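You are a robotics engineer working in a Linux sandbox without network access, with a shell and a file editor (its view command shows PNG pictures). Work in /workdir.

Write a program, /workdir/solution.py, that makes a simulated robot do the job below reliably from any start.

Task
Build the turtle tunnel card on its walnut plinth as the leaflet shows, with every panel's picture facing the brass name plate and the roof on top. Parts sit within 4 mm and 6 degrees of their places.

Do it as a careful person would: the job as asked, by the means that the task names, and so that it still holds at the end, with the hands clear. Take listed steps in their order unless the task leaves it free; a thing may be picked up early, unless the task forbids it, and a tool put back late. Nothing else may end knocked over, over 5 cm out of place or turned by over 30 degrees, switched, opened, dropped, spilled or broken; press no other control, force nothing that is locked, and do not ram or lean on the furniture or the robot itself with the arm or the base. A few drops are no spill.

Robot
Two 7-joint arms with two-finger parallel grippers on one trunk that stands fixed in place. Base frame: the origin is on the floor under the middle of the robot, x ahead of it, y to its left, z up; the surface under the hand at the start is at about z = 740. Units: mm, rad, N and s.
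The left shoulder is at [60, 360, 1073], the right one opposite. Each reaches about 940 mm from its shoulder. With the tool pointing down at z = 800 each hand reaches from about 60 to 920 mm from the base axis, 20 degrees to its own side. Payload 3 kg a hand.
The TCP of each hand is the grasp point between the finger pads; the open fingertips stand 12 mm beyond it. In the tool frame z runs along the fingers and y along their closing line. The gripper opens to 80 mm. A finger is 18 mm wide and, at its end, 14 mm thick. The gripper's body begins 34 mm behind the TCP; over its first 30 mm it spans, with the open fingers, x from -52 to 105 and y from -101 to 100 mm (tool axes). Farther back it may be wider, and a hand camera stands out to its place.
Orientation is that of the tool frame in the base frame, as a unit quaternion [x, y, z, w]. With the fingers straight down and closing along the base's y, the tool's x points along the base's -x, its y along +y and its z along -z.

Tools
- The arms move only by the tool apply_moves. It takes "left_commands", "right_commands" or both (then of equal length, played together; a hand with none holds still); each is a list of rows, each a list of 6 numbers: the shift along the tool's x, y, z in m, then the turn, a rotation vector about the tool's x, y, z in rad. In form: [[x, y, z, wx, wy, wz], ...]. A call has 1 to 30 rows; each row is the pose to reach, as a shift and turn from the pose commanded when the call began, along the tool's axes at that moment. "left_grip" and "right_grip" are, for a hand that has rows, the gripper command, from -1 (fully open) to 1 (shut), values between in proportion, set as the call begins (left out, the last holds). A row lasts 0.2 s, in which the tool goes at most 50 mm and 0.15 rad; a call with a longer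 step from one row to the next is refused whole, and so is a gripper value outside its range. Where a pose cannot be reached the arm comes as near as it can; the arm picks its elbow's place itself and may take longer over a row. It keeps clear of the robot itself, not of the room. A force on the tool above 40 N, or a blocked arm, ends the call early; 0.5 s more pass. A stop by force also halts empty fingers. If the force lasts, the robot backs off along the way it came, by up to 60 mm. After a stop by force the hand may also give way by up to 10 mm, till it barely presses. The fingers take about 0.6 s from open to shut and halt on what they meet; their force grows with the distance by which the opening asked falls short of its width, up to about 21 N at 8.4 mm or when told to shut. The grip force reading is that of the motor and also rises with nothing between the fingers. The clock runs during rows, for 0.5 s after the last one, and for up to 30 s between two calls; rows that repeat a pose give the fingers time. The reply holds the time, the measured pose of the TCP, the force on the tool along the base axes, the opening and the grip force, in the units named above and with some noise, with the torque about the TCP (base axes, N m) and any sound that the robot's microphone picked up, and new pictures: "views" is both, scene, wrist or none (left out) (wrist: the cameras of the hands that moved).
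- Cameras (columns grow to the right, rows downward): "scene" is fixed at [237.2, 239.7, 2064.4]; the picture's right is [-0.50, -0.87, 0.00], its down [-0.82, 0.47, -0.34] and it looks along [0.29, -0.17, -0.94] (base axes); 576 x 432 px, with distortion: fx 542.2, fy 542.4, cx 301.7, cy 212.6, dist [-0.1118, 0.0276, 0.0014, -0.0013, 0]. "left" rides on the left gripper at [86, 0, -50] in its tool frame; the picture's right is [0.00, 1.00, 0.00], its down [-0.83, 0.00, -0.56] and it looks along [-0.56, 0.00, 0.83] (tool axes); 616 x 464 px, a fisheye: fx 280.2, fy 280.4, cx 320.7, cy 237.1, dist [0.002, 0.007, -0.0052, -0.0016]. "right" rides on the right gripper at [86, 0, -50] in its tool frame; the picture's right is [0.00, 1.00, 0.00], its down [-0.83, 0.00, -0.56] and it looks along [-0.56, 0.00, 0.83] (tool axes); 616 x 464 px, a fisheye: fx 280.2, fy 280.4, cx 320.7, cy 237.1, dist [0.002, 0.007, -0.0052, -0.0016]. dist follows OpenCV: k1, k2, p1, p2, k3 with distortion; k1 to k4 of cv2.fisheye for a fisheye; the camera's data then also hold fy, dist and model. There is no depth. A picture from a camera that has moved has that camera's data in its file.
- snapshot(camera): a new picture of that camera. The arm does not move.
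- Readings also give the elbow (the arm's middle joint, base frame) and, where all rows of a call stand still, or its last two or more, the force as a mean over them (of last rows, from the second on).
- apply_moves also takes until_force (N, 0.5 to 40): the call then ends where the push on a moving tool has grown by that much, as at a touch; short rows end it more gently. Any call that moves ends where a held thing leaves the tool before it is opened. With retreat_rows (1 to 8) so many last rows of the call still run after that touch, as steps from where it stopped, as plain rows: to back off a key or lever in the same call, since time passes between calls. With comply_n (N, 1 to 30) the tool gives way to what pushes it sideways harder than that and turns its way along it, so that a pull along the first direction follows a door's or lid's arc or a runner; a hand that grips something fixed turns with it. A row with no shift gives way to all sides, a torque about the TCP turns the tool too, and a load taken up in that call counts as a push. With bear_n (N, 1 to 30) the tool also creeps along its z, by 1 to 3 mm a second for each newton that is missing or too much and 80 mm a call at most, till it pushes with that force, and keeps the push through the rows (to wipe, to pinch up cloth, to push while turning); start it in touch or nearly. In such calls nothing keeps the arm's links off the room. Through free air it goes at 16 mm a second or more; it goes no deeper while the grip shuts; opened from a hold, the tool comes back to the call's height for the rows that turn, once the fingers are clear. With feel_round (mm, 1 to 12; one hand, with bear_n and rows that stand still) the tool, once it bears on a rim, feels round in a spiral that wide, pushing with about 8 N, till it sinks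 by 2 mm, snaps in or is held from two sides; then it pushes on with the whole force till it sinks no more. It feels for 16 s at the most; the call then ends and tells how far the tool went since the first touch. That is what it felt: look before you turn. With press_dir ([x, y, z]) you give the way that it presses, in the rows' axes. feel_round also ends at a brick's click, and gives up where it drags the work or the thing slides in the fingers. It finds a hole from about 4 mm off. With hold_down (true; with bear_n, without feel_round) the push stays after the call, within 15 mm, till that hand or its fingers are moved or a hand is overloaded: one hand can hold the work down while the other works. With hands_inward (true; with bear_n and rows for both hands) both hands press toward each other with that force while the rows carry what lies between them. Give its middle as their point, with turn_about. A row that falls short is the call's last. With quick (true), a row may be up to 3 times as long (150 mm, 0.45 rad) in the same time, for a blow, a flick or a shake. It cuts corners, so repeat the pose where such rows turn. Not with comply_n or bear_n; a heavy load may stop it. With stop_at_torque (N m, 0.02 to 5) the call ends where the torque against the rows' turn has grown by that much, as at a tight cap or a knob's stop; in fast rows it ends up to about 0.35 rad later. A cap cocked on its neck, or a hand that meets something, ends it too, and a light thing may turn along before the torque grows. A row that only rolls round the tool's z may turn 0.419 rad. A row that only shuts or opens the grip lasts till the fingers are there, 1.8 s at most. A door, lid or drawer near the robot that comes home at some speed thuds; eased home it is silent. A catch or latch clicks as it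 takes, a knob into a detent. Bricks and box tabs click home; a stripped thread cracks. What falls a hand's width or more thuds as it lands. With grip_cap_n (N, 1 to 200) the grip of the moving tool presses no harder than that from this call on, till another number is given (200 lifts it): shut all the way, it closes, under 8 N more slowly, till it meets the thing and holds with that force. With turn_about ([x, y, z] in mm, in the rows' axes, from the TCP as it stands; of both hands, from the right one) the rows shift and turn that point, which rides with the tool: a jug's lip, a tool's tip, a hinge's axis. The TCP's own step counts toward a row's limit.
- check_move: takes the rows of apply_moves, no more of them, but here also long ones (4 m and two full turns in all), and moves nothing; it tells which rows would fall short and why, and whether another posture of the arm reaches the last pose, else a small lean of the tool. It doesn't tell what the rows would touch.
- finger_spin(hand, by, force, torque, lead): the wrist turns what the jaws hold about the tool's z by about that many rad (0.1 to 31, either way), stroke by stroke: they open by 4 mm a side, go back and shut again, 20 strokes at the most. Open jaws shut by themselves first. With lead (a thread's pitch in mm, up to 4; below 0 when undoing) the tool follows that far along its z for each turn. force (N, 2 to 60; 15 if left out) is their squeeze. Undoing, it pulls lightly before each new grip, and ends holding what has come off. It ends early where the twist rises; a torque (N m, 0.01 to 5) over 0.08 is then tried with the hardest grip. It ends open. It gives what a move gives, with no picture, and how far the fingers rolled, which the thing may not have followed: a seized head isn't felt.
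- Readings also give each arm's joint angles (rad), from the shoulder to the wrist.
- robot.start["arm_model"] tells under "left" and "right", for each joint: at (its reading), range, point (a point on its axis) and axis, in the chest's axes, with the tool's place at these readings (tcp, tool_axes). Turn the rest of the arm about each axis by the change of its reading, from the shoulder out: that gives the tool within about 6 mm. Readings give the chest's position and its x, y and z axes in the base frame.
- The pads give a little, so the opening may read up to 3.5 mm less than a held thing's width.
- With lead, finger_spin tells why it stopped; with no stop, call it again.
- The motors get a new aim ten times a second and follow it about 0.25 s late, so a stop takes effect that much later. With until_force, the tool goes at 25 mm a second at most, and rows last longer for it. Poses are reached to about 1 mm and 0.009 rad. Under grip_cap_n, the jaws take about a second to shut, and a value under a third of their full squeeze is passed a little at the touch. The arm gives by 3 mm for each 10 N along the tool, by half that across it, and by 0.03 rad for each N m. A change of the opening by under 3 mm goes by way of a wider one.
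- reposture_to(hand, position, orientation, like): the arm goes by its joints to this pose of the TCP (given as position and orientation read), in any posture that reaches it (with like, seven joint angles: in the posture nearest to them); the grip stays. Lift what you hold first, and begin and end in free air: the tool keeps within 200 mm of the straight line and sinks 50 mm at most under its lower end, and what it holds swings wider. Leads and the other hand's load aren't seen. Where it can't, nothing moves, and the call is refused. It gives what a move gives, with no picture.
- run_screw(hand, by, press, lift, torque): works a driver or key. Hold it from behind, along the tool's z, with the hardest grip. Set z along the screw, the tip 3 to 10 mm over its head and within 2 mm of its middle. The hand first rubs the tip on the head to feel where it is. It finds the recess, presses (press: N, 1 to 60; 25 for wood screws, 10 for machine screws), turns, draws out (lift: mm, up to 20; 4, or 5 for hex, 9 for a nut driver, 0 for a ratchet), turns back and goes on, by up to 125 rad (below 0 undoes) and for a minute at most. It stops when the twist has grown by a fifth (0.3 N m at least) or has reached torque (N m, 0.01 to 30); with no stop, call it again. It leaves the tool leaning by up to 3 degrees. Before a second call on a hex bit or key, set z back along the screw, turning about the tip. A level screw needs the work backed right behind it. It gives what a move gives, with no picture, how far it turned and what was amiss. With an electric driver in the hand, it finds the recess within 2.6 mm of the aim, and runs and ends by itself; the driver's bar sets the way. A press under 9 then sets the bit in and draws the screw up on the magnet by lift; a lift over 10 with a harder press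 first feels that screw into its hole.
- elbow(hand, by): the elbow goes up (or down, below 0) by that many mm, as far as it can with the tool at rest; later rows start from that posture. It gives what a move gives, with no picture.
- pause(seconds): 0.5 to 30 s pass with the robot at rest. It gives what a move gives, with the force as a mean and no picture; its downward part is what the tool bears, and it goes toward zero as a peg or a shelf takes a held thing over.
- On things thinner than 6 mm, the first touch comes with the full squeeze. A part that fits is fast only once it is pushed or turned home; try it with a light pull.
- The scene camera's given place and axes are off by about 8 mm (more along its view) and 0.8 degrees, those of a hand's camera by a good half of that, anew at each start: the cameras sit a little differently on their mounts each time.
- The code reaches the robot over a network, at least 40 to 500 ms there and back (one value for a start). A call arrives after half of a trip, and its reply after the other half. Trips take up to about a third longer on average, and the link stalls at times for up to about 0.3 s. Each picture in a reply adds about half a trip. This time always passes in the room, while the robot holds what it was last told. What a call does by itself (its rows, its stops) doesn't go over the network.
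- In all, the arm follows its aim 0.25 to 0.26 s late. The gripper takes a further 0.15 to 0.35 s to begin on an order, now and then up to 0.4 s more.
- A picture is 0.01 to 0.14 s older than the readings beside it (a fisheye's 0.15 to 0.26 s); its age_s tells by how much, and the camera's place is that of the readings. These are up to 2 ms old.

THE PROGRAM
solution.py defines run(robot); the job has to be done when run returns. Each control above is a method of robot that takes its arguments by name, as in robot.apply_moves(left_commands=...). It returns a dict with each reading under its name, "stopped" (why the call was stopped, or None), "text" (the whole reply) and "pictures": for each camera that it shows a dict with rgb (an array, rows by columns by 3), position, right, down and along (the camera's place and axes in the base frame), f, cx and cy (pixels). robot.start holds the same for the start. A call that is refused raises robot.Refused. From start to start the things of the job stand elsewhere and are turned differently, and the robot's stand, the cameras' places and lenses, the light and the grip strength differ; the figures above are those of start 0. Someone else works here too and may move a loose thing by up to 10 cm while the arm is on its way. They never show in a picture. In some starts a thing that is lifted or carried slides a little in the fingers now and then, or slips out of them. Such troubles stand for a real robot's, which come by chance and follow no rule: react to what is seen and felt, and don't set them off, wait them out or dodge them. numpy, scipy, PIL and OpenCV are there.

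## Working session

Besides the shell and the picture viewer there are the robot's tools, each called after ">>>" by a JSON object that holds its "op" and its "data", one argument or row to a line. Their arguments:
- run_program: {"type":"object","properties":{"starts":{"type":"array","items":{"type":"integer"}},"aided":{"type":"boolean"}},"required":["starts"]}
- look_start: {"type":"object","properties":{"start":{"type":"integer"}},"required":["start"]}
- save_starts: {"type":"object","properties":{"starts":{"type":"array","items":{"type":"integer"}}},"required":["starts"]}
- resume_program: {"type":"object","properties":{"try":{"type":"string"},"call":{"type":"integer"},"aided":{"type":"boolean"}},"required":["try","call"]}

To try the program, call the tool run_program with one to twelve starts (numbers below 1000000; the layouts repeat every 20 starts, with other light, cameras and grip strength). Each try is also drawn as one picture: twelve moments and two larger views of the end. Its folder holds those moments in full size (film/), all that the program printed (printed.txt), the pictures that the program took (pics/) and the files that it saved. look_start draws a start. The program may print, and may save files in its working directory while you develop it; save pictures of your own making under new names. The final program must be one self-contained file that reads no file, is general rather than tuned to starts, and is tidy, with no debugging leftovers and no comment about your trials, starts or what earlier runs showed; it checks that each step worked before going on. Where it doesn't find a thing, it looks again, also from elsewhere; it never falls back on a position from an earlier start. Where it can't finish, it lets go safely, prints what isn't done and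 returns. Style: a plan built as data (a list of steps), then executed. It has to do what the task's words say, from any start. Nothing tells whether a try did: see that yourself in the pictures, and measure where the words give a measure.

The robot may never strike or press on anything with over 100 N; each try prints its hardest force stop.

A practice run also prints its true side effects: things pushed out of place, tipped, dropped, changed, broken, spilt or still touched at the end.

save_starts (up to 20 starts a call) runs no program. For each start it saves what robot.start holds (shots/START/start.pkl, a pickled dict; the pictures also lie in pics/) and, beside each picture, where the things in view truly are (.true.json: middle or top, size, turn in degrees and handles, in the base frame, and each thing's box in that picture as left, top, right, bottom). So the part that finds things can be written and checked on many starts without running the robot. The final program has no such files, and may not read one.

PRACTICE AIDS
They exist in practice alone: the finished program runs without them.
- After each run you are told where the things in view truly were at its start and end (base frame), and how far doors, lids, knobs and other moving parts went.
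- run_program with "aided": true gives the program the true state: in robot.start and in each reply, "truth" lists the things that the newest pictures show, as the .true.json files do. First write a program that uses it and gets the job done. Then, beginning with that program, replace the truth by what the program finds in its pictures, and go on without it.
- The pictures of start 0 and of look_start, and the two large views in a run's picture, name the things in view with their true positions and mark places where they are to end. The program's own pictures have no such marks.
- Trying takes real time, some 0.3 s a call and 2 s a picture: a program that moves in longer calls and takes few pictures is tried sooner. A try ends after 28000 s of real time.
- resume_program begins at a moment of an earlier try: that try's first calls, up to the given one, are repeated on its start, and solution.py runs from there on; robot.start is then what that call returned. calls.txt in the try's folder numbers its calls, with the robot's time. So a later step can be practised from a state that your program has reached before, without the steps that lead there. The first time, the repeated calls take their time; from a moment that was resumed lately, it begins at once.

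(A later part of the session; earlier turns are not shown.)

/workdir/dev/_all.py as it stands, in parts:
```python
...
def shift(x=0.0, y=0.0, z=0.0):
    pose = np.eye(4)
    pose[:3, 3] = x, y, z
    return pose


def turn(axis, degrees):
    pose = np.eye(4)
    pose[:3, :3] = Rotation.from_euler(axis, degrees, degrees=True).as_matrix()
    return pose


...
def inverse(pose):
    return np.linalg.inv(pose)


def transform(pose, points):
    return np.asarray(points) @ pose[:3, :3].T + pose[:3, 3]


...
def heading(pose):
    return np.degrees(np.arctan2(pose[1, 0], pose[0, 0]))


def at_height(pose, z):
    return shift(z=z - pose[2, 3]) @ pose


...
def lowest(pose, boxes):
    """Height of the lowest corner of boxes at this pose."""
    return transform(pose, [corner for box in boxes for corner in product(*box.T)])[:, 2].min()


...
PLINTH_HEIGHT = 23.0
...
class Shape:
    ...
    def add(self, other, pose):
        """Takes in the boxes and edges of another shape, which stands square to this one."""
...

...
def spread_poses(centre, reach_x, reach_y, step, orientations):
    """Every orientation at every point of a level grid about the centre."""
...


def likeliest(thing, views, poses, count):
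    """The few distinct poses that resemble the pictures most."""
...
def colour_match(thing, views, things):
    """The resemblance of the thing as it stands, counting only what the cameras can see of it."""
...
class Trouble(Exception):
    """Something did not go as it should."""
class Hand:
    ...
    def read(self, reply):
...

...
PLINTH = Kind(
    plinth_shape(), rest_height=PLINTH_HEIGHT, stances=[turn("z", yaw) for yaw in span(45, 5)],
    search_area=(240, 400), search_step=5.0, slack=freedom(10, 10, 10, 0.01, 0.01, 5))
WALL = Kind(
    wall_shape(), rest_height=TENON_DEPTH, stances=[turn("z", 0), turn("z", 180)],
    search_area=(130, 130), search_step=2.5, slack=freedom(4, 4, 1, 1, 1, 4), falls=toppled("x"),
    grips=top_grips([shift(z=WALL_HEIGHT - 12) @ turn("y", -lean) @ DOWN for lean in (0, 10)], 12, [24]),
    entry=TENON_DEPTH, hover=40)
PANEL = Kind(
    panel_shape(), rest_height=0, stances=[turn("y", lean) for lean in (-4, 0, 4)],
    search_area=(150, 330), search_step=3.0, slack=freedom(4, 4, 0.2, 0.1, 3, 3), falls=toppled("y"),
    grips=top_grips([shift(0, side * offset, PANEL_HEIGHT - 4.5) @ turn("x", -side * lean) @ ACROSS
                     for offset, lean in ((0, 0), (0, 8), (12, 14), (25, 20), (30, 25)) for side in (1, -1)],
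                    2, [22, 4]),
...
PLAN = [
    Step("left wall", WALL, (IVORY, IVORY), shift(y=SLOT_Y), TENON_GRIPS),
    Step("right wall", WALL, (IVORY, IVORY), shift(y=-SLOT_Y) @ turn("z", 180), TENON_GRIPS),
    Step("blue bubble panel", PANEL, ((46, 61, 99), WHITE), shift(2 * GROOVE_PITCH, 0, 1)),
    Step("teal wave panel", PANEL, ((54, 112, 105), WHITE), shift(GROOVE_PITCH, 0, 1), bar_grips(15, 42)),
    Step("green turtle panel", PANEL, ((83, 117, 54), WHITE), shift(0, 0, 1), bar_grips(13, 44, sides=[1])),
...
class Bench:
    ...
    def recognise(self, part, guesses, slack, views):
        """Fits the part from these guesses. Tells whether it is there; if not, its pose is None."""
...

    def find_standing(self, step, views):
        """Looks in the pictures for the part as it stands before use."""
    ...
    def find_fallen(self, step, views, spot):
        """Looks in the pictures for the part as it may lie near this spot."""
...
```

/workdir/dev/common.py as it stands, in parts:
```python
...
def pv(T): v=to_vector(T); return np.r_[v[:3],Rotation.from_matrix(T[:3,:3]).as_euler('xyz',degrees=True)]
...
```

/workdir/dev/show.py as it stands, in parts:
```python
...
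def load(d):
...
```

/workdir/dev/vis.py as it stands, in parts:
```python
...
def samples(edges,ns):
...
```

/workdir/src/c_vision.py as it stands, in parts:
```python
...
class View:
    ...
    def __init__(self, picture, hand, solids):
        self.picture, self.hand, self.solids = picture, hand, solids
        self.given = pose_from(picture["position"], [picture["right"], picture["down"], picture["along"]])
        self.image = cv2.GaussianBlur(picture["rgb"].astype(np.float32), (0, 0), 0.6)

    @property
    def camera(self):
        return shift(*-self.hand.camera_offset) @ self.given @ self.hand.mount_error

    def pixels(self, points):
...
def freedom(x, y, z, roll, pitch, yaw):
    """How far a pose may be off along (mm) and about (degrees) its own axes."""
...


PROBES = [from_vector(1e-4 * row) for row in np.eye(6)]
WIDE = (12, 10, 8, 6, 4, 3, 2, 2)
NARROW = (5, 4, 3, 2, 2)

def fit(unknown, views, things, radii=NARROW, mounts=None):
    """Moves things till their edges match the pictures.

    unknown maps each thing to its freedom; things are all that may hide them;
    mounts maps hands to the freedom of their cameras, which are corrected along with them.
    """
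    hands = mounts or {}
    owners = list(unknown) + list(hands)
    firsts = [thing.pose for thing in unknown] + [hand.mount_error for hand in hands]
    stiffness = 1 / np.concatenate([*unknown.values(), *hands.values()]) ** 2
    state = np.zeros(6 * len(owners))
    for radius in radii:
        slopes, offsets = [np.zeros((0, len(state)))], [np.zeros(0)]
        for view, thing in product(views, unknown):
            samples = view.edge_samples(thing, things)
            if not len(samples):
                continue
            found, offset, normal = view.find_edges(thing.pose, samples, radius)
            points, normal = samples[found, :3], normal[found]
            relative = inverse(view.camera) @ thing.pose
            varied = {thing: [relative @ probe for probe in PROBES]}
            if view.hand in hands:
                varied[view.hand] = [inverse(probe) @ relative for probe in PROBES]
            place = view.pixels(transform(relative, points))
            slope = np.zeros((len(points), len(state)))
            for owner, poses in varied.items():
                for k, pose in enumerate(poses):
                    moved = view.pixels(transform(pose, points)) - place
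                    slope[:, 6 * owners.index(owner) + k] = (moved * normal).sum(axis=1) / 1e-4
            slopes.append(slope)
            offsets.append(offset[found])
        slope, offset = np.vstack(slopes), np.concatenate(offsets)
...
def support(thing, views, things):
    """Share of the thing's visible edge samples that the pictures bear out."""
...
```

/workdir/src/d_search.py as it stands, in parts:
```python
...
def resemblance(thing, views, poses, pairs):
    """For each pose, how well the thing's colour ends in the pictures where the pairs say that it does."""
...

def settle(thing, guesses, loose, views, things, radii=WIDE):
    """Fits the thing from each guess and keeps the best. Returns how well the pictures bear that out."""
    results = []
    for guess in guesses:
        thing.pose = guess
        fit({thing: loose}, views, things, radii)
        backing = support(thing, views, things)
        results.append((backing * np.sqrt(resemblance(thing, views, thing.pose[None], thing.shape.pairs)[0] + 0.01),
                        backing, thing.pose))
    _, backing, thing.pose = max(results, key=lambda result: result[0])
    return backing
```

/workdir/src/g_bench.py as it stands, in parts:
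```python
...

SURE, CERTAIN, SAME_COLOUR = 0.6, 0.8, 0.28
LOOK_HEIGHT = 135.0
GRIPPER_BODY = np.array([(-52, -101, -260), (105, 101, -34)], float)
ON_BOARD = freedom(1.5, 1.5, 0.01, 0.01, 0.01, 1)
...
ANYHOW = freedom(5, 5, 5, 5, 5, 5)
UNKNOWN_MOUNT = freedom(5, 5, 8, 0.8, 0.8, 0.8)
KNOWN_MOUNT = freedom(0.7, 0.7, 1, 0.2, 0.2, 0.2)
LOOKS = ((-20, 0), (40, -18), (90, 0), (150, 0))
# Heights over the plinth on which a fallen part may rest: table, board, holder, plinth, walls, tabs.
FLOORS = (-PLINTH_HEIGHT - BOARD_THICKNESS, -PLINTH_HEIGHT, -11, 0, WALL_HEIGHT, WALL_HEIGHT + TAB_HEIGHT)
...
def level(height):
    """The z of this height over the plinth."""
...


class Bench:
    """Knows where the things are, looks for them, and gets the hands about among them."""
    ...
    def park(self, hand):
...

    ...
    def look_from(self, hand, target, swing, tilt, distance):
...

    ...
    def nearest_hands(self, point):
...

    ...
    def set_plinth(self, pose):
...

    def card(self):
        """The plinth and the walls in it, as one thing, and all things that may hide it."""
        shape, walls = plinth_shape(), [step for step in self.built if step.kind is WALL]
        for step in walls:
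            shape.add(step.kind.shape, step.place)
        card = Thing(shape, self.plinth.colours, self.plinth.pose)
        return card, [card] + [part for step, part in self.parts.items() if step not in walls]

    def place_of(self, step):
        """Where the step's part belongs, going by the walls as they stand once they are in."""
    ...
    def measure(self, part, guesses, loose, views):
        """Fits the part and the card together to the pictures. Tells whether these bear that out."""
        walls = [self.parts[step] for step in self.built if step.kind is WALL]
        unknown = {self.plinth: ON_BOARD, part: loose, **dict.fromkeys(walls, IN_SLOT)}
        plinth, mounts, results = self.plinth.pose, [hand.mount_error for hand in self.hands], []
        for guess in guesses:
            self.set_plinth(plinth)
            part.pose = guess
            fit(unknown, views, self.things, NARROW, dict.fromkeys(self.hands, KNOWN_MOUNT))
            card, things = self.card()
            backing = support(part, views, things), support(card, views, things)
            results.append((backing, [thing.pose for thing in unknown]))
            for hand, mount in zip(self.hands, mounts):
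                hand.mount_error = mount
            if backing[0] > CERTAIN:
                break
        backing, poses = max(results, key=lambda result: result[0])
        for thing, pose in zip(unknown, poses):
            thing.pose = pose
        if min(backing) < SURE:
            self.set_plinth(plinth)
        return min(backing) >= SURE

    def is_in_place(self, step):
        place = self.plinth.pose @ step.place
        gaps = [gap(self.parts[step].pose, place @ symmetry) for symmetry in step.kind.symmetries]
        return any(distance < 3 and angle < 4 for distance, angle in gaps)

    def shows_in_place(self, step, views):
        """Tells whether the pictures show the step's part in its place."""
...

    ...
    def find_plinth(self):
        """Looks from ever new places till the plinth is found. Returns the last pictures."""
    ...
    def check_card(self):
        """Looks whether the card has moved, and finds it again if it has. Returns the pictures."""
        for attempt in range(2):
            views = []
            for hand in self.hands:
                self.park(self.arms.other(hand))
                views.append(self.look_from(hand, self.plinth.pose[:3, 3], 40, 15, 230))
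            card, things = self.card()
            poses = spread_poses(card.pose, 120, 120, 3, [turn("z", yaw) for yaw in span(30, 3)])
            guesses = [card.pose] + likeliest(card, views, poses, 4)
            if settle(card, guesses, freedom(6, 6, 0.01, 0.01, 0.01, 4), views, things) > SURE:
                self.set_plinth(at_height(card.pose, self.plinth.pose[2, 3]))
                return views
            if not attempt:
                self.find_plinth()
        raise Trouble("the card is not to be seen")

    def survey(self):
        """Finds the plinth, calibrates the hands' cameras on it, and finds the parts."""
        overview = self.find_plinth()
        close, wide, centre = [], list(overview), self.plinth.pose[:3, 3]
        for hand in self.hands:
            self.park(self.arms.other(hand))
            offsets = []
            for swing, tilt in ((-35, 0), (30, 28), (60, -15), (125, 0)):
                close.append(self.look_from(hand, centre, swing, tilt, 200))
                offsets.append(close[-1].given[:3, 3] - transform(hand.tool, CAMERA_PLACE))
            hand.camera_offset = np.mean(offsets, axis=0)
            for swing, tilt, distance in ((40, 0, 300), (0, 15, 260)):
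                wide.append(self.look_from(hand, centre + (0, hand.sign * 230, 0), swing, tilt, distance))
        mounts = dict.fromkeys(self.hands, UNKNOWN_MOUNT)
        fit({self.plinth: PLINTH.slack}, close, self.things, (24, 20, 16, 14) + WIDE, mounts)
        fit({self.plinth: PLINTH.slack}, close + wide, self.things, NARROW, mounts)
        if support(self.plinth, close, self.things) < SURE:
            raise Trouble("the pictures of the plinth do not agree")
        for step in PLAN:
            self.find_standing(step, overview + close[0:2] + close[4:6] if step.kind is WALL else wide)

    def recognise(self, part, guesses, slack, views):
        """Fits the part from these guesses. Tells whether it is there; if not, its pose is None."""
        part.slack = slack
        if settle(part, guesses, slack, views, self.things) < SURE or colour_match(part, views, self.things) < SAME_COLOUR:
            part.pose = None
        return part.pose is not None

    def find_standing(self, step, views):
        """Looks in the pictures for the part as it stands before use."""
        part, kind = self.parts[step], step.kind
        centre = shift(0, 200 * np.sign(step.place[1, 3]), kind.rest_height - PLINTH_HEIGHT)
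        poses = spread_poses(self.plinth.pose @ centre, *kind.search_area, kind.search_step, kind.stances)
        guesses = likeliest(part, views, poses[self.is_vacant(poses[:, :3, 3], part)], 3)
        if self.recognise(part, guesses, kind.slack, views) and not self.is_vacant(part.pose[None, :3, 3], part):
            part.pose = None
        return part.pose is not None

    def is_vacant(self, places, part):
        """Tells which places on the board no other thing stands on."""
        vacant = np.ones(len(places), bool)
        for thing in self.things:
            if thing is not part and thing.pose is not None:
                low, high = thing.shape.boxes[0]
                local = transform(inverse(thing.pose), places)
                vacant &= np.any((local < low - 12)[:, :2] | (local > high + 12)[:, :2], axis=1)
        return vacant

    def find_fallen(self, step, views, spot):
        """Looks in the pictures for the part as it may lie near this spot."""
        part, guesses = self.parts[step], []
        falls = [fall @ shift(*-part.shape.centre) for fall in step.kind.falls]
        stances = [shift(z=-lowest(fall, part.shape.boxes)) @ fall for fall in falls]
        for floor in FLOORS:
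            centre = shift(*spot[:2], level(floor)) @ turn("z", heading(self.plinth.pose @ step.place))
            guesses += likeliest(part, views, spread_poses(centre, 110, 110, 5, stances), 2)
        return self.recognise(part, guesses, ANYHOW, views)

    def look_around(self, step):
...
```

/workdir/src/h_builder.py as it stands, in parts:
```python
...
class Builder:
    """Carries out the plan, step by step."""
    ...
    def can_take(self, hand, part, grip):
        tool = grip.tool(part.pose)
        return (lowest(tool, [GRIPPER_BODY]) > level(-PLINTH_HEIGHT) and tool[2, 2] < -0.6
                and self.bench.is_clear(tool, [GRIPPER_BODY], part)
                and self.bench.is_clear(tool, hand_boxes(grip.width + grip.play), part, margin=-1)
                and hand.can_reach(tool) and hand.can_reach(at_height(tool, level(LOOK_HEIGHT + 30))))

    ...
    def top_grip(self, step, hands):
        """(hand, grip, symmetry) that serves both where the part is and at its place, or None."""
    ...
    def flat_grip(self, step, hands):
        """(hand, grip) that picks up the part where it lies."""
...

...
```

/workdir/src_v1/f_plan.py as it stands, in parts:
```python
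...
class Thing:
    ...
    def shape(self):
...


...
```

```bash
cd /workdir; python - <<'E'
import re
def sub(f,a,b,n=1):
    s=open(f).read(); assert s.count(a)>=1,(f,a); open(f,'w').write(s.replace(a,b) if n==0 else s.replace(a,b,n))
f='src/c_vision.py'
sub(f,'''        self.image = cv2.GaussianBlur(picture["rgb"].astype(np.float32), (0, 0), 0.6)
''','''        self.image = cv2.GaussianBlur(picture["rgb"].astype(np.float32), (0, 0), 0.6)
        self.mount_error = np.eye(4)    # what the hand's calibration leaves over for this picture
''')
sub(f,'''@ self.given @ self.hand.mount_error
''','''@ self.given @ self.hand.mount_error @ self.mount_error
''')
sub(f,'''def fit(unknown, views, things, radii=NARROW, mounts=None):
    """Moves things till their edges match the pictures.

    unknown maps each thing to its freedom; things are all that may hide them;
    mounts maps hands to the freedom of their cameras, which are corrected along with them.
    """
    hands = mounts or {}
    owners = list(unknown) + list(hands)
    firsts = [thing.pose for thing in unknown] + [hand.mount_error for hand in hands]
    stiffness = 1 / np.concatenate([*unknown.values(), *hands.values()]) ** 2
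''','''def fit(unknown, views, things, radii, hands=()):
    """Moves things till their edges match the pictures.

    unknown maps each thing to its freedom, and things are all that may hide them. The cameras of
    the hands given are calibrated along with them; with none, each picture gives way a little.
    """
    mounts = dict.fromkeys(hands, UNKNOWN_MOUNT) or dict.fromkeys(views, KNOWN_MOUNT)
    for view in views:
        view.mount_error = np.eye(4)
    owners = [*unknown, *mounts]
    firsts = [thing.pose for thing in unknown] + [owner.mount_error for owner in mounts]
    stiffness = 1 / np.concatenate([*unknown.values(), *mounts.values()]) ** 2
''')
sub(f,'''            varied = {thing: [relative @ probe for probe in PROBES]}
            if view.hand in hands:
                varied[view.hand] = [inverse(probe) @ relative for probe in PROBES]
''','''            varied = {thing: [relative @ probe for probe in PROBES],
                      view.hand if hands else view: [inverse(probe) @ relative for probe in PROBES]}
''')
sub(f,'''PROBES = [''','''UNKNOWN_MOUNT = freedom(5, 5, 8, 0.8, 0.8, 0.8)
KNOWN_MOUNT = freedom(0.7, 0.7, 1, 0.2, 0.2, 0.2)
PROBES = [''')
f='src/d_search.py'
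s=open(f).read(); i=s.index('def settle(')
s=s[:i]+'''def settle(thing, guesses, loose, views, things, radii=WIDE):
    """Fits the thing from the best of the guesses. Returns how well the pictures bear that out."""
    def fit_from(guess):
        thing.pose = guess
        fit({thing: loose}, views, things, radii)
        return support(thing, views, things)

    def merit(guess):
        return fit_from(guess) * np.sqrt(resemblance(thing, views, thing.pose[None], thing.shape.pairs)[0] + 0.01)

    return fit_from(max(guesses, key=merit) if len(guesses) > 1 else guesses[0])
'''
open(f,'w').write(s)
f='src/g_bench.py'
sub(f,'''UNKNOWN_MOUNT = freedom(5, 5, 8, 0.8, 0.8, 0.8)
KNOWN_MOUNT = freedom(0.7, 0.7, 1, 0.2, 0.2, 0.2)
''','')
s=open(f).read(); i=s.index('        plinth, mounts, results = '); j=s.index('    def is_in_place')
s=s[:i]+'''        plinth, results = self.plinth.pose, []
        for guess in guesses:
            self.set_plinth(plinth)
            part.pose = guess
            fit(unknown, views, self.things, NARROW)
            card, things = self.card()
            backing = support(part, views, things), support(card, views, things)
            results.append((backing, [thing.pose for thing in unknown]))
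            if backing[0] > CERTAIN:
                break
        backing, poses = max(results, key=lambda result: result[0])
        for thing, pose in zip(unknown, poses):
            thing.pose = pose
        if min(backing) < SURE:
            self.set_plinth(plinth)
        return min(backing) >= SURE

'''+s[j:]
open(f,'w').write(s)
sub(f,'''        mounts = dict.fromkeys(self.hands, UNKNOWN_MOUNT)
        fit({self.plinth: PLINTH.slack}, close, self.things, (24, 20, 16, 14) + WIDE, mounts)
        fit({self.plinth: PLINTH.slack}, close + wide, self.things, NARROW, mounts)
''','''        fit({self.plinth: PLINTH.slack}, close, self.things, (24, 20, 16, 14) + WIDE, self.hands)
        fit({self.plinth: PLINTH.slack}, close + wide, self.things, NARROW, self.hands)
''')
sub(f,'''            shape.add(step.kind.shape, step.place)
''','''            shape.add(step.kind.shape, step.place)
        for step in self.built:
            if step.kind is PANEL:      # a groove that is filled no longer shows
                shape.samples = shape.samples[np.abs(shape.samples[:, 0] - step.place[0, 3]) > 3]
''')
sub(f,'''        for attempt in range(2):
            views = []
''','''        height = self.plinth.pose[2, 3]
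        for attempt in range(2):
            views = []
''')
sub(f,'''                self.set_plinth(at_height(card.pose, self.plinth.pose[2, 3]))
                return views
            if not attempt:
                self.find_plinth()
''','''                self.set_plinth(at_height(card.pose, height))
                return views
            if not attempt:
                self.find_plinth()
                self.set_plinth(at_height(self.plinth.pose, height))
''')
E
cat > dev/t30.py <<'E'
from show import *
def bench_at(d,call,L={}):
    if d not in L: L[d]=load(d)
    log,arms,vs,things=L[d]
    b=Bench(arms); st=log[call][2]['_state']
    b.plinth.pose=st['things']['plinth']
    for s,p in b.parts.items(): p.pose=st['things'][s.name]; p.name=s.name
    b.built[:]=PLAN[:st['built']]
    return b,vs,log
if __name__=='__main__':
  for d,calls in (('036_start18',(156,224,289,308,353,422,438,450,466)),):
    for c in calls:
        b,vs,log=bench_at(d,c)
        if c>321: b.built[:]=[s for s in PLAN[:7 if c>393 else 6] if 'pink' not in s.name]
        ks=[k for k in sorted(vs) if k<=c][-2:]; views=[vs[k] for k in ks]
        card,things=b.card()
        s=settle(card,[card.pose],freedom(6,6,.01,.01,.01,4),views,things)
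        print(d,ks,f'{s:.2f}',pv(card.pose),[pv(v.mount_error) for v in views])
E
cd dev; python t30.py; grep -n "settle\|TROUBLE\|==" ../runs/036_start16/trace.txt | sed -n '/cream/,$p' | cut -c1-200
```

```text
036_start18 [152, 156] 0.89 [636.57  30.2  773.79   0.     0.     0.21] [array([ 0.95, -0.18, -1.14,  0.05, -0.2 , -0.01]), array([-0.69, -1.29,  0.08,  0.03,  0.09, -0.19])]
036_start18 [220, 224] 0.87 [637.65  29.83 773.79   0.    -0.    -0.06] [array([ 0.56, -0.3 , -0.12,  0.01, -0.16,  0.02]), array([-0.31, -0.88,  0.18, -0.12,  0.13, -0.14])]
036_start18 [285, 289] 0.88 [636.71  29.74 773.79   0.01  -0.     0.34] [array([ 0.73, -0.43,  0.22,  0.07, -0.33, -0.12]), array([-0.32, -1.03, -0.08, -0.13,  0.19, -0.18])]
036_start18 [303, 308] 0.89 [636.42  30.88 773.79   0.01  -0.     0.41] [array([ 0.89, -0.62, -0.66, -0.05, -0.29,  0.04]), array([-0.81, -0.97, -0.36, -0.12,  0.14, -0.24])]
036_start18 [348, 353] 0.88 [636.26  29.99 773.78   0.01  -0.     0.27] [array([ 0.6 , -0.1 , -0.66,  0.16, -0.19,  0.13]), array([-0.4 , -0.46, -0.56, -0.2 ,  0.16, -0.2 ])]
036_start18 [417, 422] 0.88 [635.84  30.32 773.78   0.01  -0.     0.31] [array([ 0.76, -0.17, -0.34,  0.06, -0.14,  0.02]), array([-0.38, -0.51, -0.98,  0.22,  0.07, -0.24])]
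036_start18 [433, 438] 0.87 [635.33  30.54 772.48   0.    -0.     0.29] [array([ 0.73, -1.07,  0.05,  0.19, -0.19,  0.01]), array([-0.81, -1.13,  0.37,  0.09,  0.06, -0.12])]
036_start18 [445, 450] 0.88 [635.88  30.82 772.48   0.    -0.     0.36] [array([ 0.76, -0.6 ,  0.03,  0.21, -0.12,  0.03]), array([-0.5 , -1.45,  0.7 ,  0.21,  0.1 , -0.13])]
036_start18 [461, 466] 0.86 [635.12  30.68 773.99  -0.    -0.     0.3 ] [array([ 0.68, -0.36, -1.21,  0.1 , -0.17,  0.07]), array([-0.79, -0.42, -0.67,  0.06,  0.1 , -0.11])]
9:   [32] settle cream wind [  86.16 -232.78  -23.24    0.04   -6.91   -0.06] sup 0.88 col 0.52 moved [8.26 6.91]
10:   [32] settle roof       [ -99.51 -290.58  -23.42    0.21   -0.19  109.16] sup 0.82 col 0.70 moved [6.07 1.2 ]
11:== left wall [32 t=39.7 cpu=41] left [  0.   0.  70. 180.   0. 180.] 24
12:   [41] settle left wall  [ 34.43 124.69  -6.63  -0.13   0.04  -0.22] sup 0.97 col 0.36 moved [1.64 0.28]
21:== right wall [60 t=109.3 cpu=43] right [  0.   0.  70. 180.   0.   0.] 24
22:   [69] settle right wall [  34.56 -124.93   -6.77   -0.29    0.17 -179.97] sup 0.89 col 0.44 moved [1.31 0.47]
35:== blue bubble panel [98 t=159.9 cpu=46] left [  0.    0.   75.5 180.    0.   90. ] 22
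36:   [108] settle blue bubbl [ -4.52 232.07 -23.6    0.05  -3.32   0.39] sup 0.97 col 0.78 moved [0.31 0.13]
45:== teal wave panel [127 t=207.0 cpu=50] right [  0.    0.   75.5 180.    0.  -90. ] 22
46:   [136] settle teal wave  [  18.   -230.84  -24.17    0.05   -5.33   -0.21] sup 0.87 col 0.58 moved [0.84 0.16]
52:   [144] TROUBLE dropped on purpose
54:   [159] settle card       [687.19 -18.76 774.55  -0.01   0.    -0.39] sup 0.89 col 0.45 moved [1.66 0.05]
56:   [167] settle teal wave  [  15.95 -187.48  -23.03   -0.03   -2.71    1.17] sup 0.51 col 0.25 moved [5.27 1.74]
57:   [167] settle teal wave  [  15.71 -181.33  -15.42    8.3    -1.81    0.49] sup 0.72 col 0.45 moved [133.55  63.44] c [ 700.42 -205.96  798.72] [([700.0, -207.0, 798.0], -89.0, 8)]
58:== teal wave panel [167 t=275.1 cpu=118] right [  0.    0.   75.5 180.    0.  -90. ] 22
59:   [174] settle teal wave  [  15.93 -181.67  -15.66    8.04   -2.07    0.58] sup 0.71 col 0.54 moved [0.47 0.38] c [ 700.46 -206.13  798.5 ] [([700.0, -207.0, 798.0], -89.0, 8)]
68:== green turtle panel [193 t=349.2 cpu=121] left [  0.    0.   75.5 180.    0.   90. ] 22
69:   [203] settle green turt [ 85.35 232.5  -24.37  -0.04  -3.91   0.68] sup 0.85 col 0.77 moved [1.62 0.39]
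75:   [211] TROUBLE dropped on purpose
77:   [227] settle card       [686.68 -18.94 774.55  -0.01   0.    -0.26] sup 0.82 col 0.50 moved [0.58 0.03]
79:   [237] settle green turt [ 21.85 206.79 -23.02  -0.02  -1.73   0.46] sup 0.30 col 0.30 moved [20.4   2.31]
80:   [237] settle green turt [ 71.81 206.27 -23.11   2.17 -79.48  -1.95] sup 0.92 col 0.96 moved [10.88 11.49] c [720.09 187.01 758.7 ] [([719.0, 188.0, 759.0], -90.0, 80)]
81:== green turtle panel [237 t=423.4 cpu=174] left [  4.   48.5  44.    0.   84.  180. ] 8
82:   [245] settle green turt [ 71.81 206.24 -22.84   2.24 -79.53  -2.06] sup 0.88 col 0.94 moved [0.28 0.07] c [720.08 187.   758.94] [([719.0, 188.0, 759.0], -90.0, 80)]
85:   [256] settle green turt [-157.06   33.54  146.64   -0.1   -11.47   80.28] sup 0.91 col 0.57 moved [1.86 0.66] c [528.34   7.51 960.39] [([527.0, 7.0, 961.0], -10.0, 11)]
94:== pink coral panel [284 t=538.7 cpu=181] left [  0.    0.   75.5 180.    0.   90. ] 22
95:   [294] settle pink coral [-93.2  232.18 -23.31  -0.04  -5.78   0.33] sup 0.89 col 0.70 moved [1.27 0.86]
100:   [302] TROUBLE dropped on purpose
102:   [318] settle card       [687.08 -19.24 774.55  -0.01   0.    -0.23] sup 0.74 col 0.54 moved [1.22 0.14]
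104:   [328] settle pink coral [-94.04 233.21 -23.8   -0.02  -0.58   0.57] sup 0.72 col 0.48 moved [1.53 0.81]
105:== pink coral panel [328 t=606.5 cpu=190] left [  0.    0.   75.5 180.    0.   90. ] 22
106:   [336] settle pink coral [-93.61 232.77 -24.48  -0.03  -1.41   0.72] sup 0.78 col 0.52 moved [0.92 0.84]
115:== cream window panel [355 t=655.9 cpu=193] right [  0.    0.   75.5 180.    0.  -90. ] 22
116:   [364] settle cream wind [  88.56 -232.09  -23.23    0.11   -6.28   -0.26] sup 0.82 col 0.62 moved [0.52 0.83]
121:   [372] TROUBLE dropped on purpose
123:   [388] settle card       [687.16 -19.97 774.55  -0.01   0.    -0.9 ] sup 0.63 col 0.57 moved [1.1  0.54]
125:   [396] settle cream wind [  86.2  -229.67  -22.88   -0.05    5.03   -0.38] sup 0.57 col 0.47 moved [1.56 1.1 ]
126:   [396] settle cream wind [  36.62 -253.23  -22.91 -159.13   88.46 -158.75] sup 0.67 col 0.54 moved [34.92  8.59] c [ 761.5  -273.45  750.68] [([776.0, -251.0, 791.0], -90.0, 6)]
127:== cream window panel [396 t=720.3 cpu=231] right [-4.  49.5 43.   0.  84.   0. ] 8
128:   [403] settle cream wind [  36.7  -253.23  -23.34 -160.58   89.08 -160.29] sup 0.66 col 0.51 moved [0.44 0.63] c [ 761.59 -273.5   750.65] [([776.0, -251.0, 791.0], -90.0, 6)]
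130:   [406] TROUBLE the fingers did not get hold of the part
132:   [421] settle card       [687.62 -19.81 774.54  -0.01   0.    -0.4 ] sup 0.80 col 0.57 moved [0.99 0.01]
134:   [429] settle cream wind [  88.13 -230.3   -23.24    0.02    3.08    0.25] sup 0.61 col 0.48 moved [4.93 3.09]
135:== cream window panel [429 t=800.6 cpu=239] right [  0.    0.   75.5 180.    0.  -90. ] 22
136:   [436] settle cream wind [  87.5  -230.29  -23.68    0.07    3.69    0.15] sup 0.65 col 0.53 moved [0.77 0.61]
147:== roof [460 t=852.7 cpu=243] right [  0.    0.   20.5 180.    0.   90. ] 26
148:   [465] settle roof       [ -96.79 -291.84  -22.32    0.43   -0.1   109.86] sup 0.85 col 0.69 moved [1.15 0.26] c [ 587.62 -309.9   755.28] [([587.0, -310.0, 764.0], -161.0, 0)]
153:   [473] TROUBLE dropped on purpose
155:   [489] settle card       [690.14 -18.33 774.54  -0.01   0.    -0.79] sup 0.76 col 0.64 moved [2.71 0.17]
157:   [497] settle roof       [ -96.79 -293.65  -23.06    0.16    0.19  109.89] sup 0.74 col 0.69 moved [4.03 1.9 ]
158:== roof [497 t=909.0 cpu=258] right [  0.    0.   20.5 180.    0.   90. ] 26
159:   [504] settle roof       [ -96.68 -293.97  -23.03    0.08   -0.05  109.85] sup 0.78 col 0.69 moved [0.34 0.25] c [ 589.42 -310.95  754.56] [([589.0, -311.0, 764.0], -161.0, 0)]
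```

```bash
cd /workdir/dev; cat > t31.py <<'E'
from t30 import *
import time
for d,c,k in (('036_start16',396,6),('036_start16',429,6),('036_start16',167,3),('036_start16',237,4),('036_start16',328,5),('036_start18',298,5),('036_start18',361,6),('036_start18',475,7),('036_start18',484,7)):
    b,vs,log=bench_at(d,c)
    ks=[k for k in sorted(vs) if k<=c][-4:]; views=[vs[k] for k in ks]
    step=PLAN[k]; part=b.parts[step]; part.pose=None
    tr=[(x['centre'],x['yaw'],x['tilt']) for x in views[-1].truth if step.name.split()[0] in x['name']]
    _s=settle
    def show_settle(thing,guesses,loose,views,things,*a):
        r=_s(thing,guesses,loose,views,things,*a); print('   ',thing.centre,pv(thing.pose)[3:],f'sup {r:.2f} col {colour_match(thing,views,things):.2f}'); return r
    b.recognise.__globals__['settle']=show_settle
    print(d,c,step.name,tr); t=time.time()
    b.find_standing(step,views); t1=time.time()
    spot=tr[0][0] if tr else (0,0,0)
    b.find_fallen(step,views,np.array(spot) if c!=475 else np.array([640,230,0])); print(f'    time {t1-t:.0f} {time.time()-t1:.0f}')
    b.recognise.__globals__['settle']=_s
E
python t31.py
```

```text
036_start16 396 cream window panel [([776.0, -251.0, 791.0], -90.0, 6)]
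    [ 776.32 -250.41  790.62] [-0.01  3.71 -0.14] sup 0.83 col 0.46
    [ 761.2  -273.4   751.43] [-132.74   89.65 -132.75] sup 0.68 col 0.54
    time 3 25
036_start16 429 cream window panel [([776.0, -251.0, 791.0], -90.0, 6)]
    [ 776.58 -251.54  791.23] [ 0.01  4.16 -0.25] sup 0.80 col 0.47
    [ 762.58 -273.6   750.15] [-4.7  89.   -4.78] sup 0.65 col 0.54
    time 3 24
036_start16 167 teal wave panel [([700.0, -207.0, 798.0], -89.0, 8)]
    [ 699.43 -206.71  791.37] [0.05 1.11 1.2 ] sup 0.51 col 0.31
    [ 700.65 -206.7   797.28] [ 8.08 -2.25  0.67] sup 0.94 col 0.47
    time 2 24
036_start16 237 green turtle panel [([719.0, 188.0, 759.0], -90.0, 80)]
    [709.34 189.3  791.44] [-0.06 -8.23  0.07] sup 0.43 col 0.36
    [720.11 187.22 758.8 ] [  1.56 -79.75  -1.55] sup 0.99 col 0.96
    time 2 25
036_start16 328 pink coral panel [([592.0, 214.0, 791.0], -90.0, 0)]
    [593.03 214.05 791.34] [-0.04 -1.3   0.12] sup 0.91 col 0.42
    [592.79 214.01 789.03] [-0.23 -0.24  0.1 ] sup 0.91 col 0.48
    time 3 25
036_start18 298 pink coral panel [([515.0, 211.0, 758.0], -91.0, 110)]
    [524.93 211.62 790.49] [-0.   -8.55  0.23] sup 0.34 col 0.29
    [514.93 210.95 756.06] [178.96 -69.16 179.78] sup 0.91 col 0.77
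    time 2 31
036_start18 361 cream window panel [([711.0, -201.0, 797.0], -90.0, 16)]
    [ 706.42 -200.02  790.85] [ 0.04 -9.63 -0.01] sup 0.71 col 0.40
    [ 711.9  -223.21  756.39] [ 0.19 86.4   0.08] sup 0.65 col 0.49
    time 2 23
036_start18 475 roof [([555.0, -136.0, 764.0], 91.0, 0)]
    [658.59 237.1  760.61] [ 0.76 -7.08 -0.32] sup 0.46 col 0.32
    [620.58 111.71 788.28] [24.13  1.08 -1.33] sup 0.40 col 0.44
    time 5 22
036_start18 484 roof [([555.0, -136.0, 764.0], 91.0, 0)]
    [ 555.16 -136.18  754.41] [-0.05 -0.25  0.9 ] sup 0.93 col 0.90
    [ 555.26 -136.29  754.62] [-0.06 -0.28  0.89] sup 0.93 col 0.90
    time 5 45
```

```bash
cd /workdir; python - <<'E'
def sub(f,a,b,n=1):
    s=open(f).read(); assert s.count(a)>=1,(f,a); open(f,'w').write(s.replace(a,b) if n==0 else s.replace(a,b,n))
f='src/g_bench.py'
s=open(f).read(); i=s.index('        for step in PLAN:\n            self.find_standing')
s=s[:i]+'''        for step in PLAN:
            views = overview + close[0:2] + close[4:6] if step.kind is WALL else wide
            self.recognise(self.parts[step], self.standing_guesses(step, views), step.kind.slack, views, SURE)

    def recognise(self, part, guesses, slack, views, least):
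        """Fits the part from these guesses. Tells whether it is there; if not, its pose is None."""
        part.slack = slack
        if (settle(part, guesses, slack, views, self.things) < least or not len(self.vacant(part.pose[None], part))
                or colour_match(part, views, self.things) < SAME_COLOUR):
            part.pose = None
        return part.pose is not None

    def vacant(self, poses, part):
        """Those of the poses at which no other thing takes up the part's middle."""
        for thing in self.things:
            if thing is not part and thing.pose is not None:
                low, high = thing.shape.boxes[0]
                local = transform(inverse(thing.pose), poses[:, :3, :3] @ part.shape.centre + poses[:, :3, 3])
                poses = poses[np.any((local < low - 12) | (local > high + (12, 12, 0)), axis=1)]
        return poses

    def standing_guesses(self, step, views):
        """Where the pictures may show the part as it stands before use."""
        part, kind = self.parts[step], step.kind
        centre = shift(0, 200 * np.sign(step.place[1, 3]), kind.rest_height - PLINTH_HEIGHT)
        poses = spread_poses(self.plinth.pose @ centre, *kind.search_area, kind.search_step, kind.stances)
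        return likeliest(part, views, self.vacant(poses, part), 3)

    def fallen_guesses(self, step, views, spot):
        """Where the pictures may show the part as it lies near this spot."""
        part, guesses = self.parts[step], []
        falls = [fall @ shift(*-part.shape.centre) for fall in step.kind.falls]
        stances = [shift(z=-lowest(fall, part.shape.boxes)) @ fall for fall in falls]
        for floor in FLOORS:
            centre = shift(*spot[:2], level(floor)) @ turn("z", heading(self.plinth.pose @ step.place))
            guesses += likeliest(part, views, self.vacant(spread_poses(centre, 110, 110, 5, stances), part), 2)
        return guesses

    def find_part(self, step, views, spot):
        """Tells whether the pictures show the step's part, standing or lying."""
        part, standing = self.parts[step], self.standing_guesses(step, views)
        return (self.recognise(part, standing, step.kind.slack, views, CERTAIN)
                or self.recognise(part, standing + self.fallen_guesses(step, views, spot), ANYHOW, views, LIKELY))

    def look_around(self, step):
        """Looks again for the card, and from ever more places for the step's part."""
        part = self.parts[step]
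        spots = [] if part.pose is None else [np.r_[part.centre[:2], level(0)]]
        part.pose = None
        if self.shows_in_place(step, self.check_card()):
            return
        part.pose = None
        for spot in spots + list(transform(self.plinth.pose, [(-20, 220, 0), (-20, -220, 0), (0, 0, 0)])):
            hand, other = self.nearest_hands(spot)
            self.park(other)
            views = [self.look_from(hand, spot, swing, tilt, 240) for swing, tilt in LOOKS]
            if self.find_part(step, views, spot):
                part.views = views
                return
        raise Trouble("the part is not to be seen")
'''
s=s.replace('SURE, CERTAIN, SAME_COLOUR = 0.6, 0.8, 0.28','SURE, LIKELY, CERTAIN, SAME_COLOUR = 0.6, 0.72, 0.8, 0.28')
s=s.replace('GRIPPER_BODY = np.array([(-52, -101, -260), (105, 101, -34)], float)','GRIPPER_BODY = np.array([[(-52, -101, -260), (40, 101, -34)], [(40, -30, -260), (105, 30, -34)]], float)')
open(f,'w').write(s)
sub('src/h_builder.py','[GRIPPER_BODY]','GRIPPER_BODY',0)
E
cd dev; cat > t31.py <<'E'
from t30 import *
import time
for d,c,k in (('036_start16',396,6),('036_start16',167,3),('036_start18',298,5),('036_start18',361,6)):
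    b,vs,log=bench_at(d,c)
    ks=[k for k in sorted(vs) if k<=c][-4:]; views=[vs[k] for k in ks]
    step=PLAN[k]; part=b.parts[step]; part.pose=None
    tr=[(x['centre'],x['yaw'],x['tilt']) for x in views[-1].truth if step.name.split()[0] in x['name']]
    _s=settle
    def show_settle(thing,guesses,loose,views,things,*a):
        r=_s(thing,guesses,loose,views,things,*a); print('   ',thing.centre,pv(thing.pose)[3:],f'sup {r:.2f} col {colour_match(thing,views,things):.2f}'); return r
    b.recognise.__globals__['settle']=show_settle
    print(d,c,step.name,tr); t=time.time()
    print(b.find_part(step,views,np.array(tr[0][0])),f'    time {time.time()-t:.0f}')
    b.recognise.__globals__['settle']=_s
    B=Builder.__new__(Builder); B.arms=b.arms; B.bench=b
    hands=b.nearest_hands(part.centre); ch=B.top_grip(step,hands)
    if ch: print('top',ch[0].side,pv(ch[1].pose))
    else:
        try: h,g=B.flat_grip(step,hands); print('flat',h.side,pv(g.pose))
        except Trouble as e: print(e)
E
python t31.py; python show.py 036_start18 293 296 298 -p 2>&1 | cut -c1-400
```

```text
036_start16 396 cream window panel [([776.0, -251.0, 791.0], -90.0, 6)]
    [ 776.32 -250.41  790.62] [-0.01  3.71 -0.14] sup 0.83 col 0.46
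True     time 4
top right [  0.    0.   75.5 180.    0.  -90. ]
036_start16 167 teal wave panel [([700.0, -207.0, 798.0], -89.0, 8)]
    [ 699.43 -206.71  791.37] [0.05 1.11 1.2 ] sup 0.51 col 0.31
    [ 700.65 -206.7   797.28] [ 8.08 -2.25  0.67] sup 0.94 col 0.47
True     time 50
top right [  0.    0.   75.5 180.    0.  -90. ]
036_start18 298 pink coral panel [([515.0, 211.0, 758.0], -91.0, 110)]
    [524.93 211.62 790.49] [-0.   -8.55  0.23] sup 0.34 col 0.29
    [514.93 210.95 756.06] [178.96 -69.16 179.78] sup 0.91 col 0.77
True     time 57
flat left [  4. -49.  53.   0.  84. 180.]
036_start18 361 cream window panel [([711.0, -201.0, 797.0], -90.0, 16)]
    [ 706.42 -200.02  790.85] [ 0.04 -9.63 -0.01] sup 0.71 col 0.40
    [ 706.73 -200.29  793.39] [-0.43 -9.77  0.06] sup 0.73 col 0.41
True     time 57
top right [  0.    0.   75.5 180.    0.  -90. ]
no view 293 [3, 4, 7, 9, 12, 14, 16, 18, 22, 24, 27, 29, 31, 33, 36, 42, 48, 49, 51, 52, 56, 57, 65, 66, 69, 75, 81, 82, 84, 85, 93, 94, 98, 104, 110, 111, 113, 114, 122, 123, 127, 133, 141, 152, 156, 158, 160, 162, 164, 166, 172, 178, 179, 181, 182, 190, 191, 195, 201, 209, 220, 224, 228, 230, 232, 234, 236, 242, 248, 249, 251, 252, 260, 261, 263, 266, 274, 285, 289, 292, 294, 296, 298, 303, 308,
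```

```bash
cd /workdir; cat src/*.py dev/rec.py > solution.py; python -c "import ast;ast.parse(open('solution.py').read())"
```

```text
(no output)
```

>>> {"op": "run_program", "data": {
  "starts": [27,28],
  "aided": true
}}

```text
start 27: the program ran to its end; ended at 604 s after 339 calls; force stops 0; side effects: none; picture: runs/037_start27/film.png
truly, at the start (base frame, mm): grooved side wall middle [672.0, 154.0, 805.0], turned -90.0 degrees; grooved side wall middle [672.0, -94.0, 805.0], turned 90.0 degrees; cream window panel middle [720.0, -202.0, 791.0], turned -90.0 degrees; pink coral panel middle [539.0, 262.0, 791.0], turned -90.0 degrees; green turtle panel middle [720.0, 262.0, 791.0], turned -90.0 degrees; teal wave panel middle [650.0, -202.0, 791.0], turned -90.0 degrees; blue bubble panel middle [630.0, 262.0, 791.0], turned -90.0 degrees; walnut roof middle [480.0, -145.0, 762.0], turned -121.0 degrees; walnut plinth middle [629.0, 30.0, 763.0], turned -90.0 degrees; tunnel card board middle [627.0, 30.0, 752.0], turned -90.0 degrees; tunnel card leaflet middle [892.0, 30.0, 873.0], turned -90.0 degrees
truly, at the end (base frame, mm): grooved side wall middle [640.0, 87.0, 813.0], turned -89.0 degrees; grooved side wall middle [643.0, -27.0, 813.0], turned 91.0 degrees; cream window panel middle [605.0, 28.0, 815.0], turned -89.0 degrees; pink coral panel middle [624.0, 30.0, 815.0], turned -89.0 degrees; green turtle panel middle [642.0, 30.0, 815.0], turned -89.0 degrees; teal wave panel middle [660.0, 31.0, 815.0], turned -89.0 degrees; walnut roof middle [641.0, 30.0, 870.0], turned -89.0 degrees
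[167] TROUBLE a move was stopped: stopped in row 15 (left hand): the held thing left the t
[271] TROUBLE the part does not show in its place

start 28: the program ran to its end; ended at 431 s after 173 calls; force stops 0; side effects: none; picture: runs/037_start28/film.png
truly, at the start (base frame, mm): grooved side wall middle [722.0, 154.0, 805.0], turned -90.0 degrees; grooved side wall middle [722.0, -94.0, 805.0], turned 90.0 degrees; cream window panel middle [769.0, -202.0, 791.0], turned -90.0 degrees; pink coral panel middle [590.0, 262.0, 791.0], turned -90.0 degrees; green turtle panel middle [770.0, 262.0, 791.0], turned -90.0 degrees; teal wave panel middle [700.0, -202.0, 791.0], turned -90.0 degrees; blue bubble panel middle [680.0, 262.0, 791.0], turned -90.0 degrees; walnut roof middle [536.0, -164.0, 763.0], turned 136.0 degrees; walnut plinth middle [679.0, 30.0, 763.0], turned -90.0 degrees; tunnel card board middle [677.0, 30.0, 752.0], turned -90.0 degrees
truly, at the end (base frame, mm): grooved side wall middle [687.0, 86.0, 813.0], turned -89.0 degrees; grooved side wall middle [688.0, -27.0, 813.0], turned 90.0 degrees; cream window panel middle [769.0, -202.0, 791.0], turned -90.0 degrees; pink coral panel middle [590.0, 262.0, 791.0], turned -90.0 degrees; green turtle panel middle [770.0, 262.0, 791.0], turned -90.0 degrees; teal wave panel middle [700.0, -202.0, 791.0], turned -90.0 degrees; blue bubble panel middle [642.0, 262.0, 759.0], turned -90.0 degrees; walnut roof middle [536.0, -164.0, 763.0], turned 136.0 degrees
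[102] TROUBLE a move was stopped: stopped in row 10 (left hand): the held thing left the t
[127] TROUBLE no grip gets at the part
[149] TROUBLE no grip gets at the part
[170] TROUBLE no grip gets at the part
[173] TROUBLE the blue bubble panel could not be placed
Stopped, as the blue bubble panel could not be placed. Not in place: blue bubble panel, te
```

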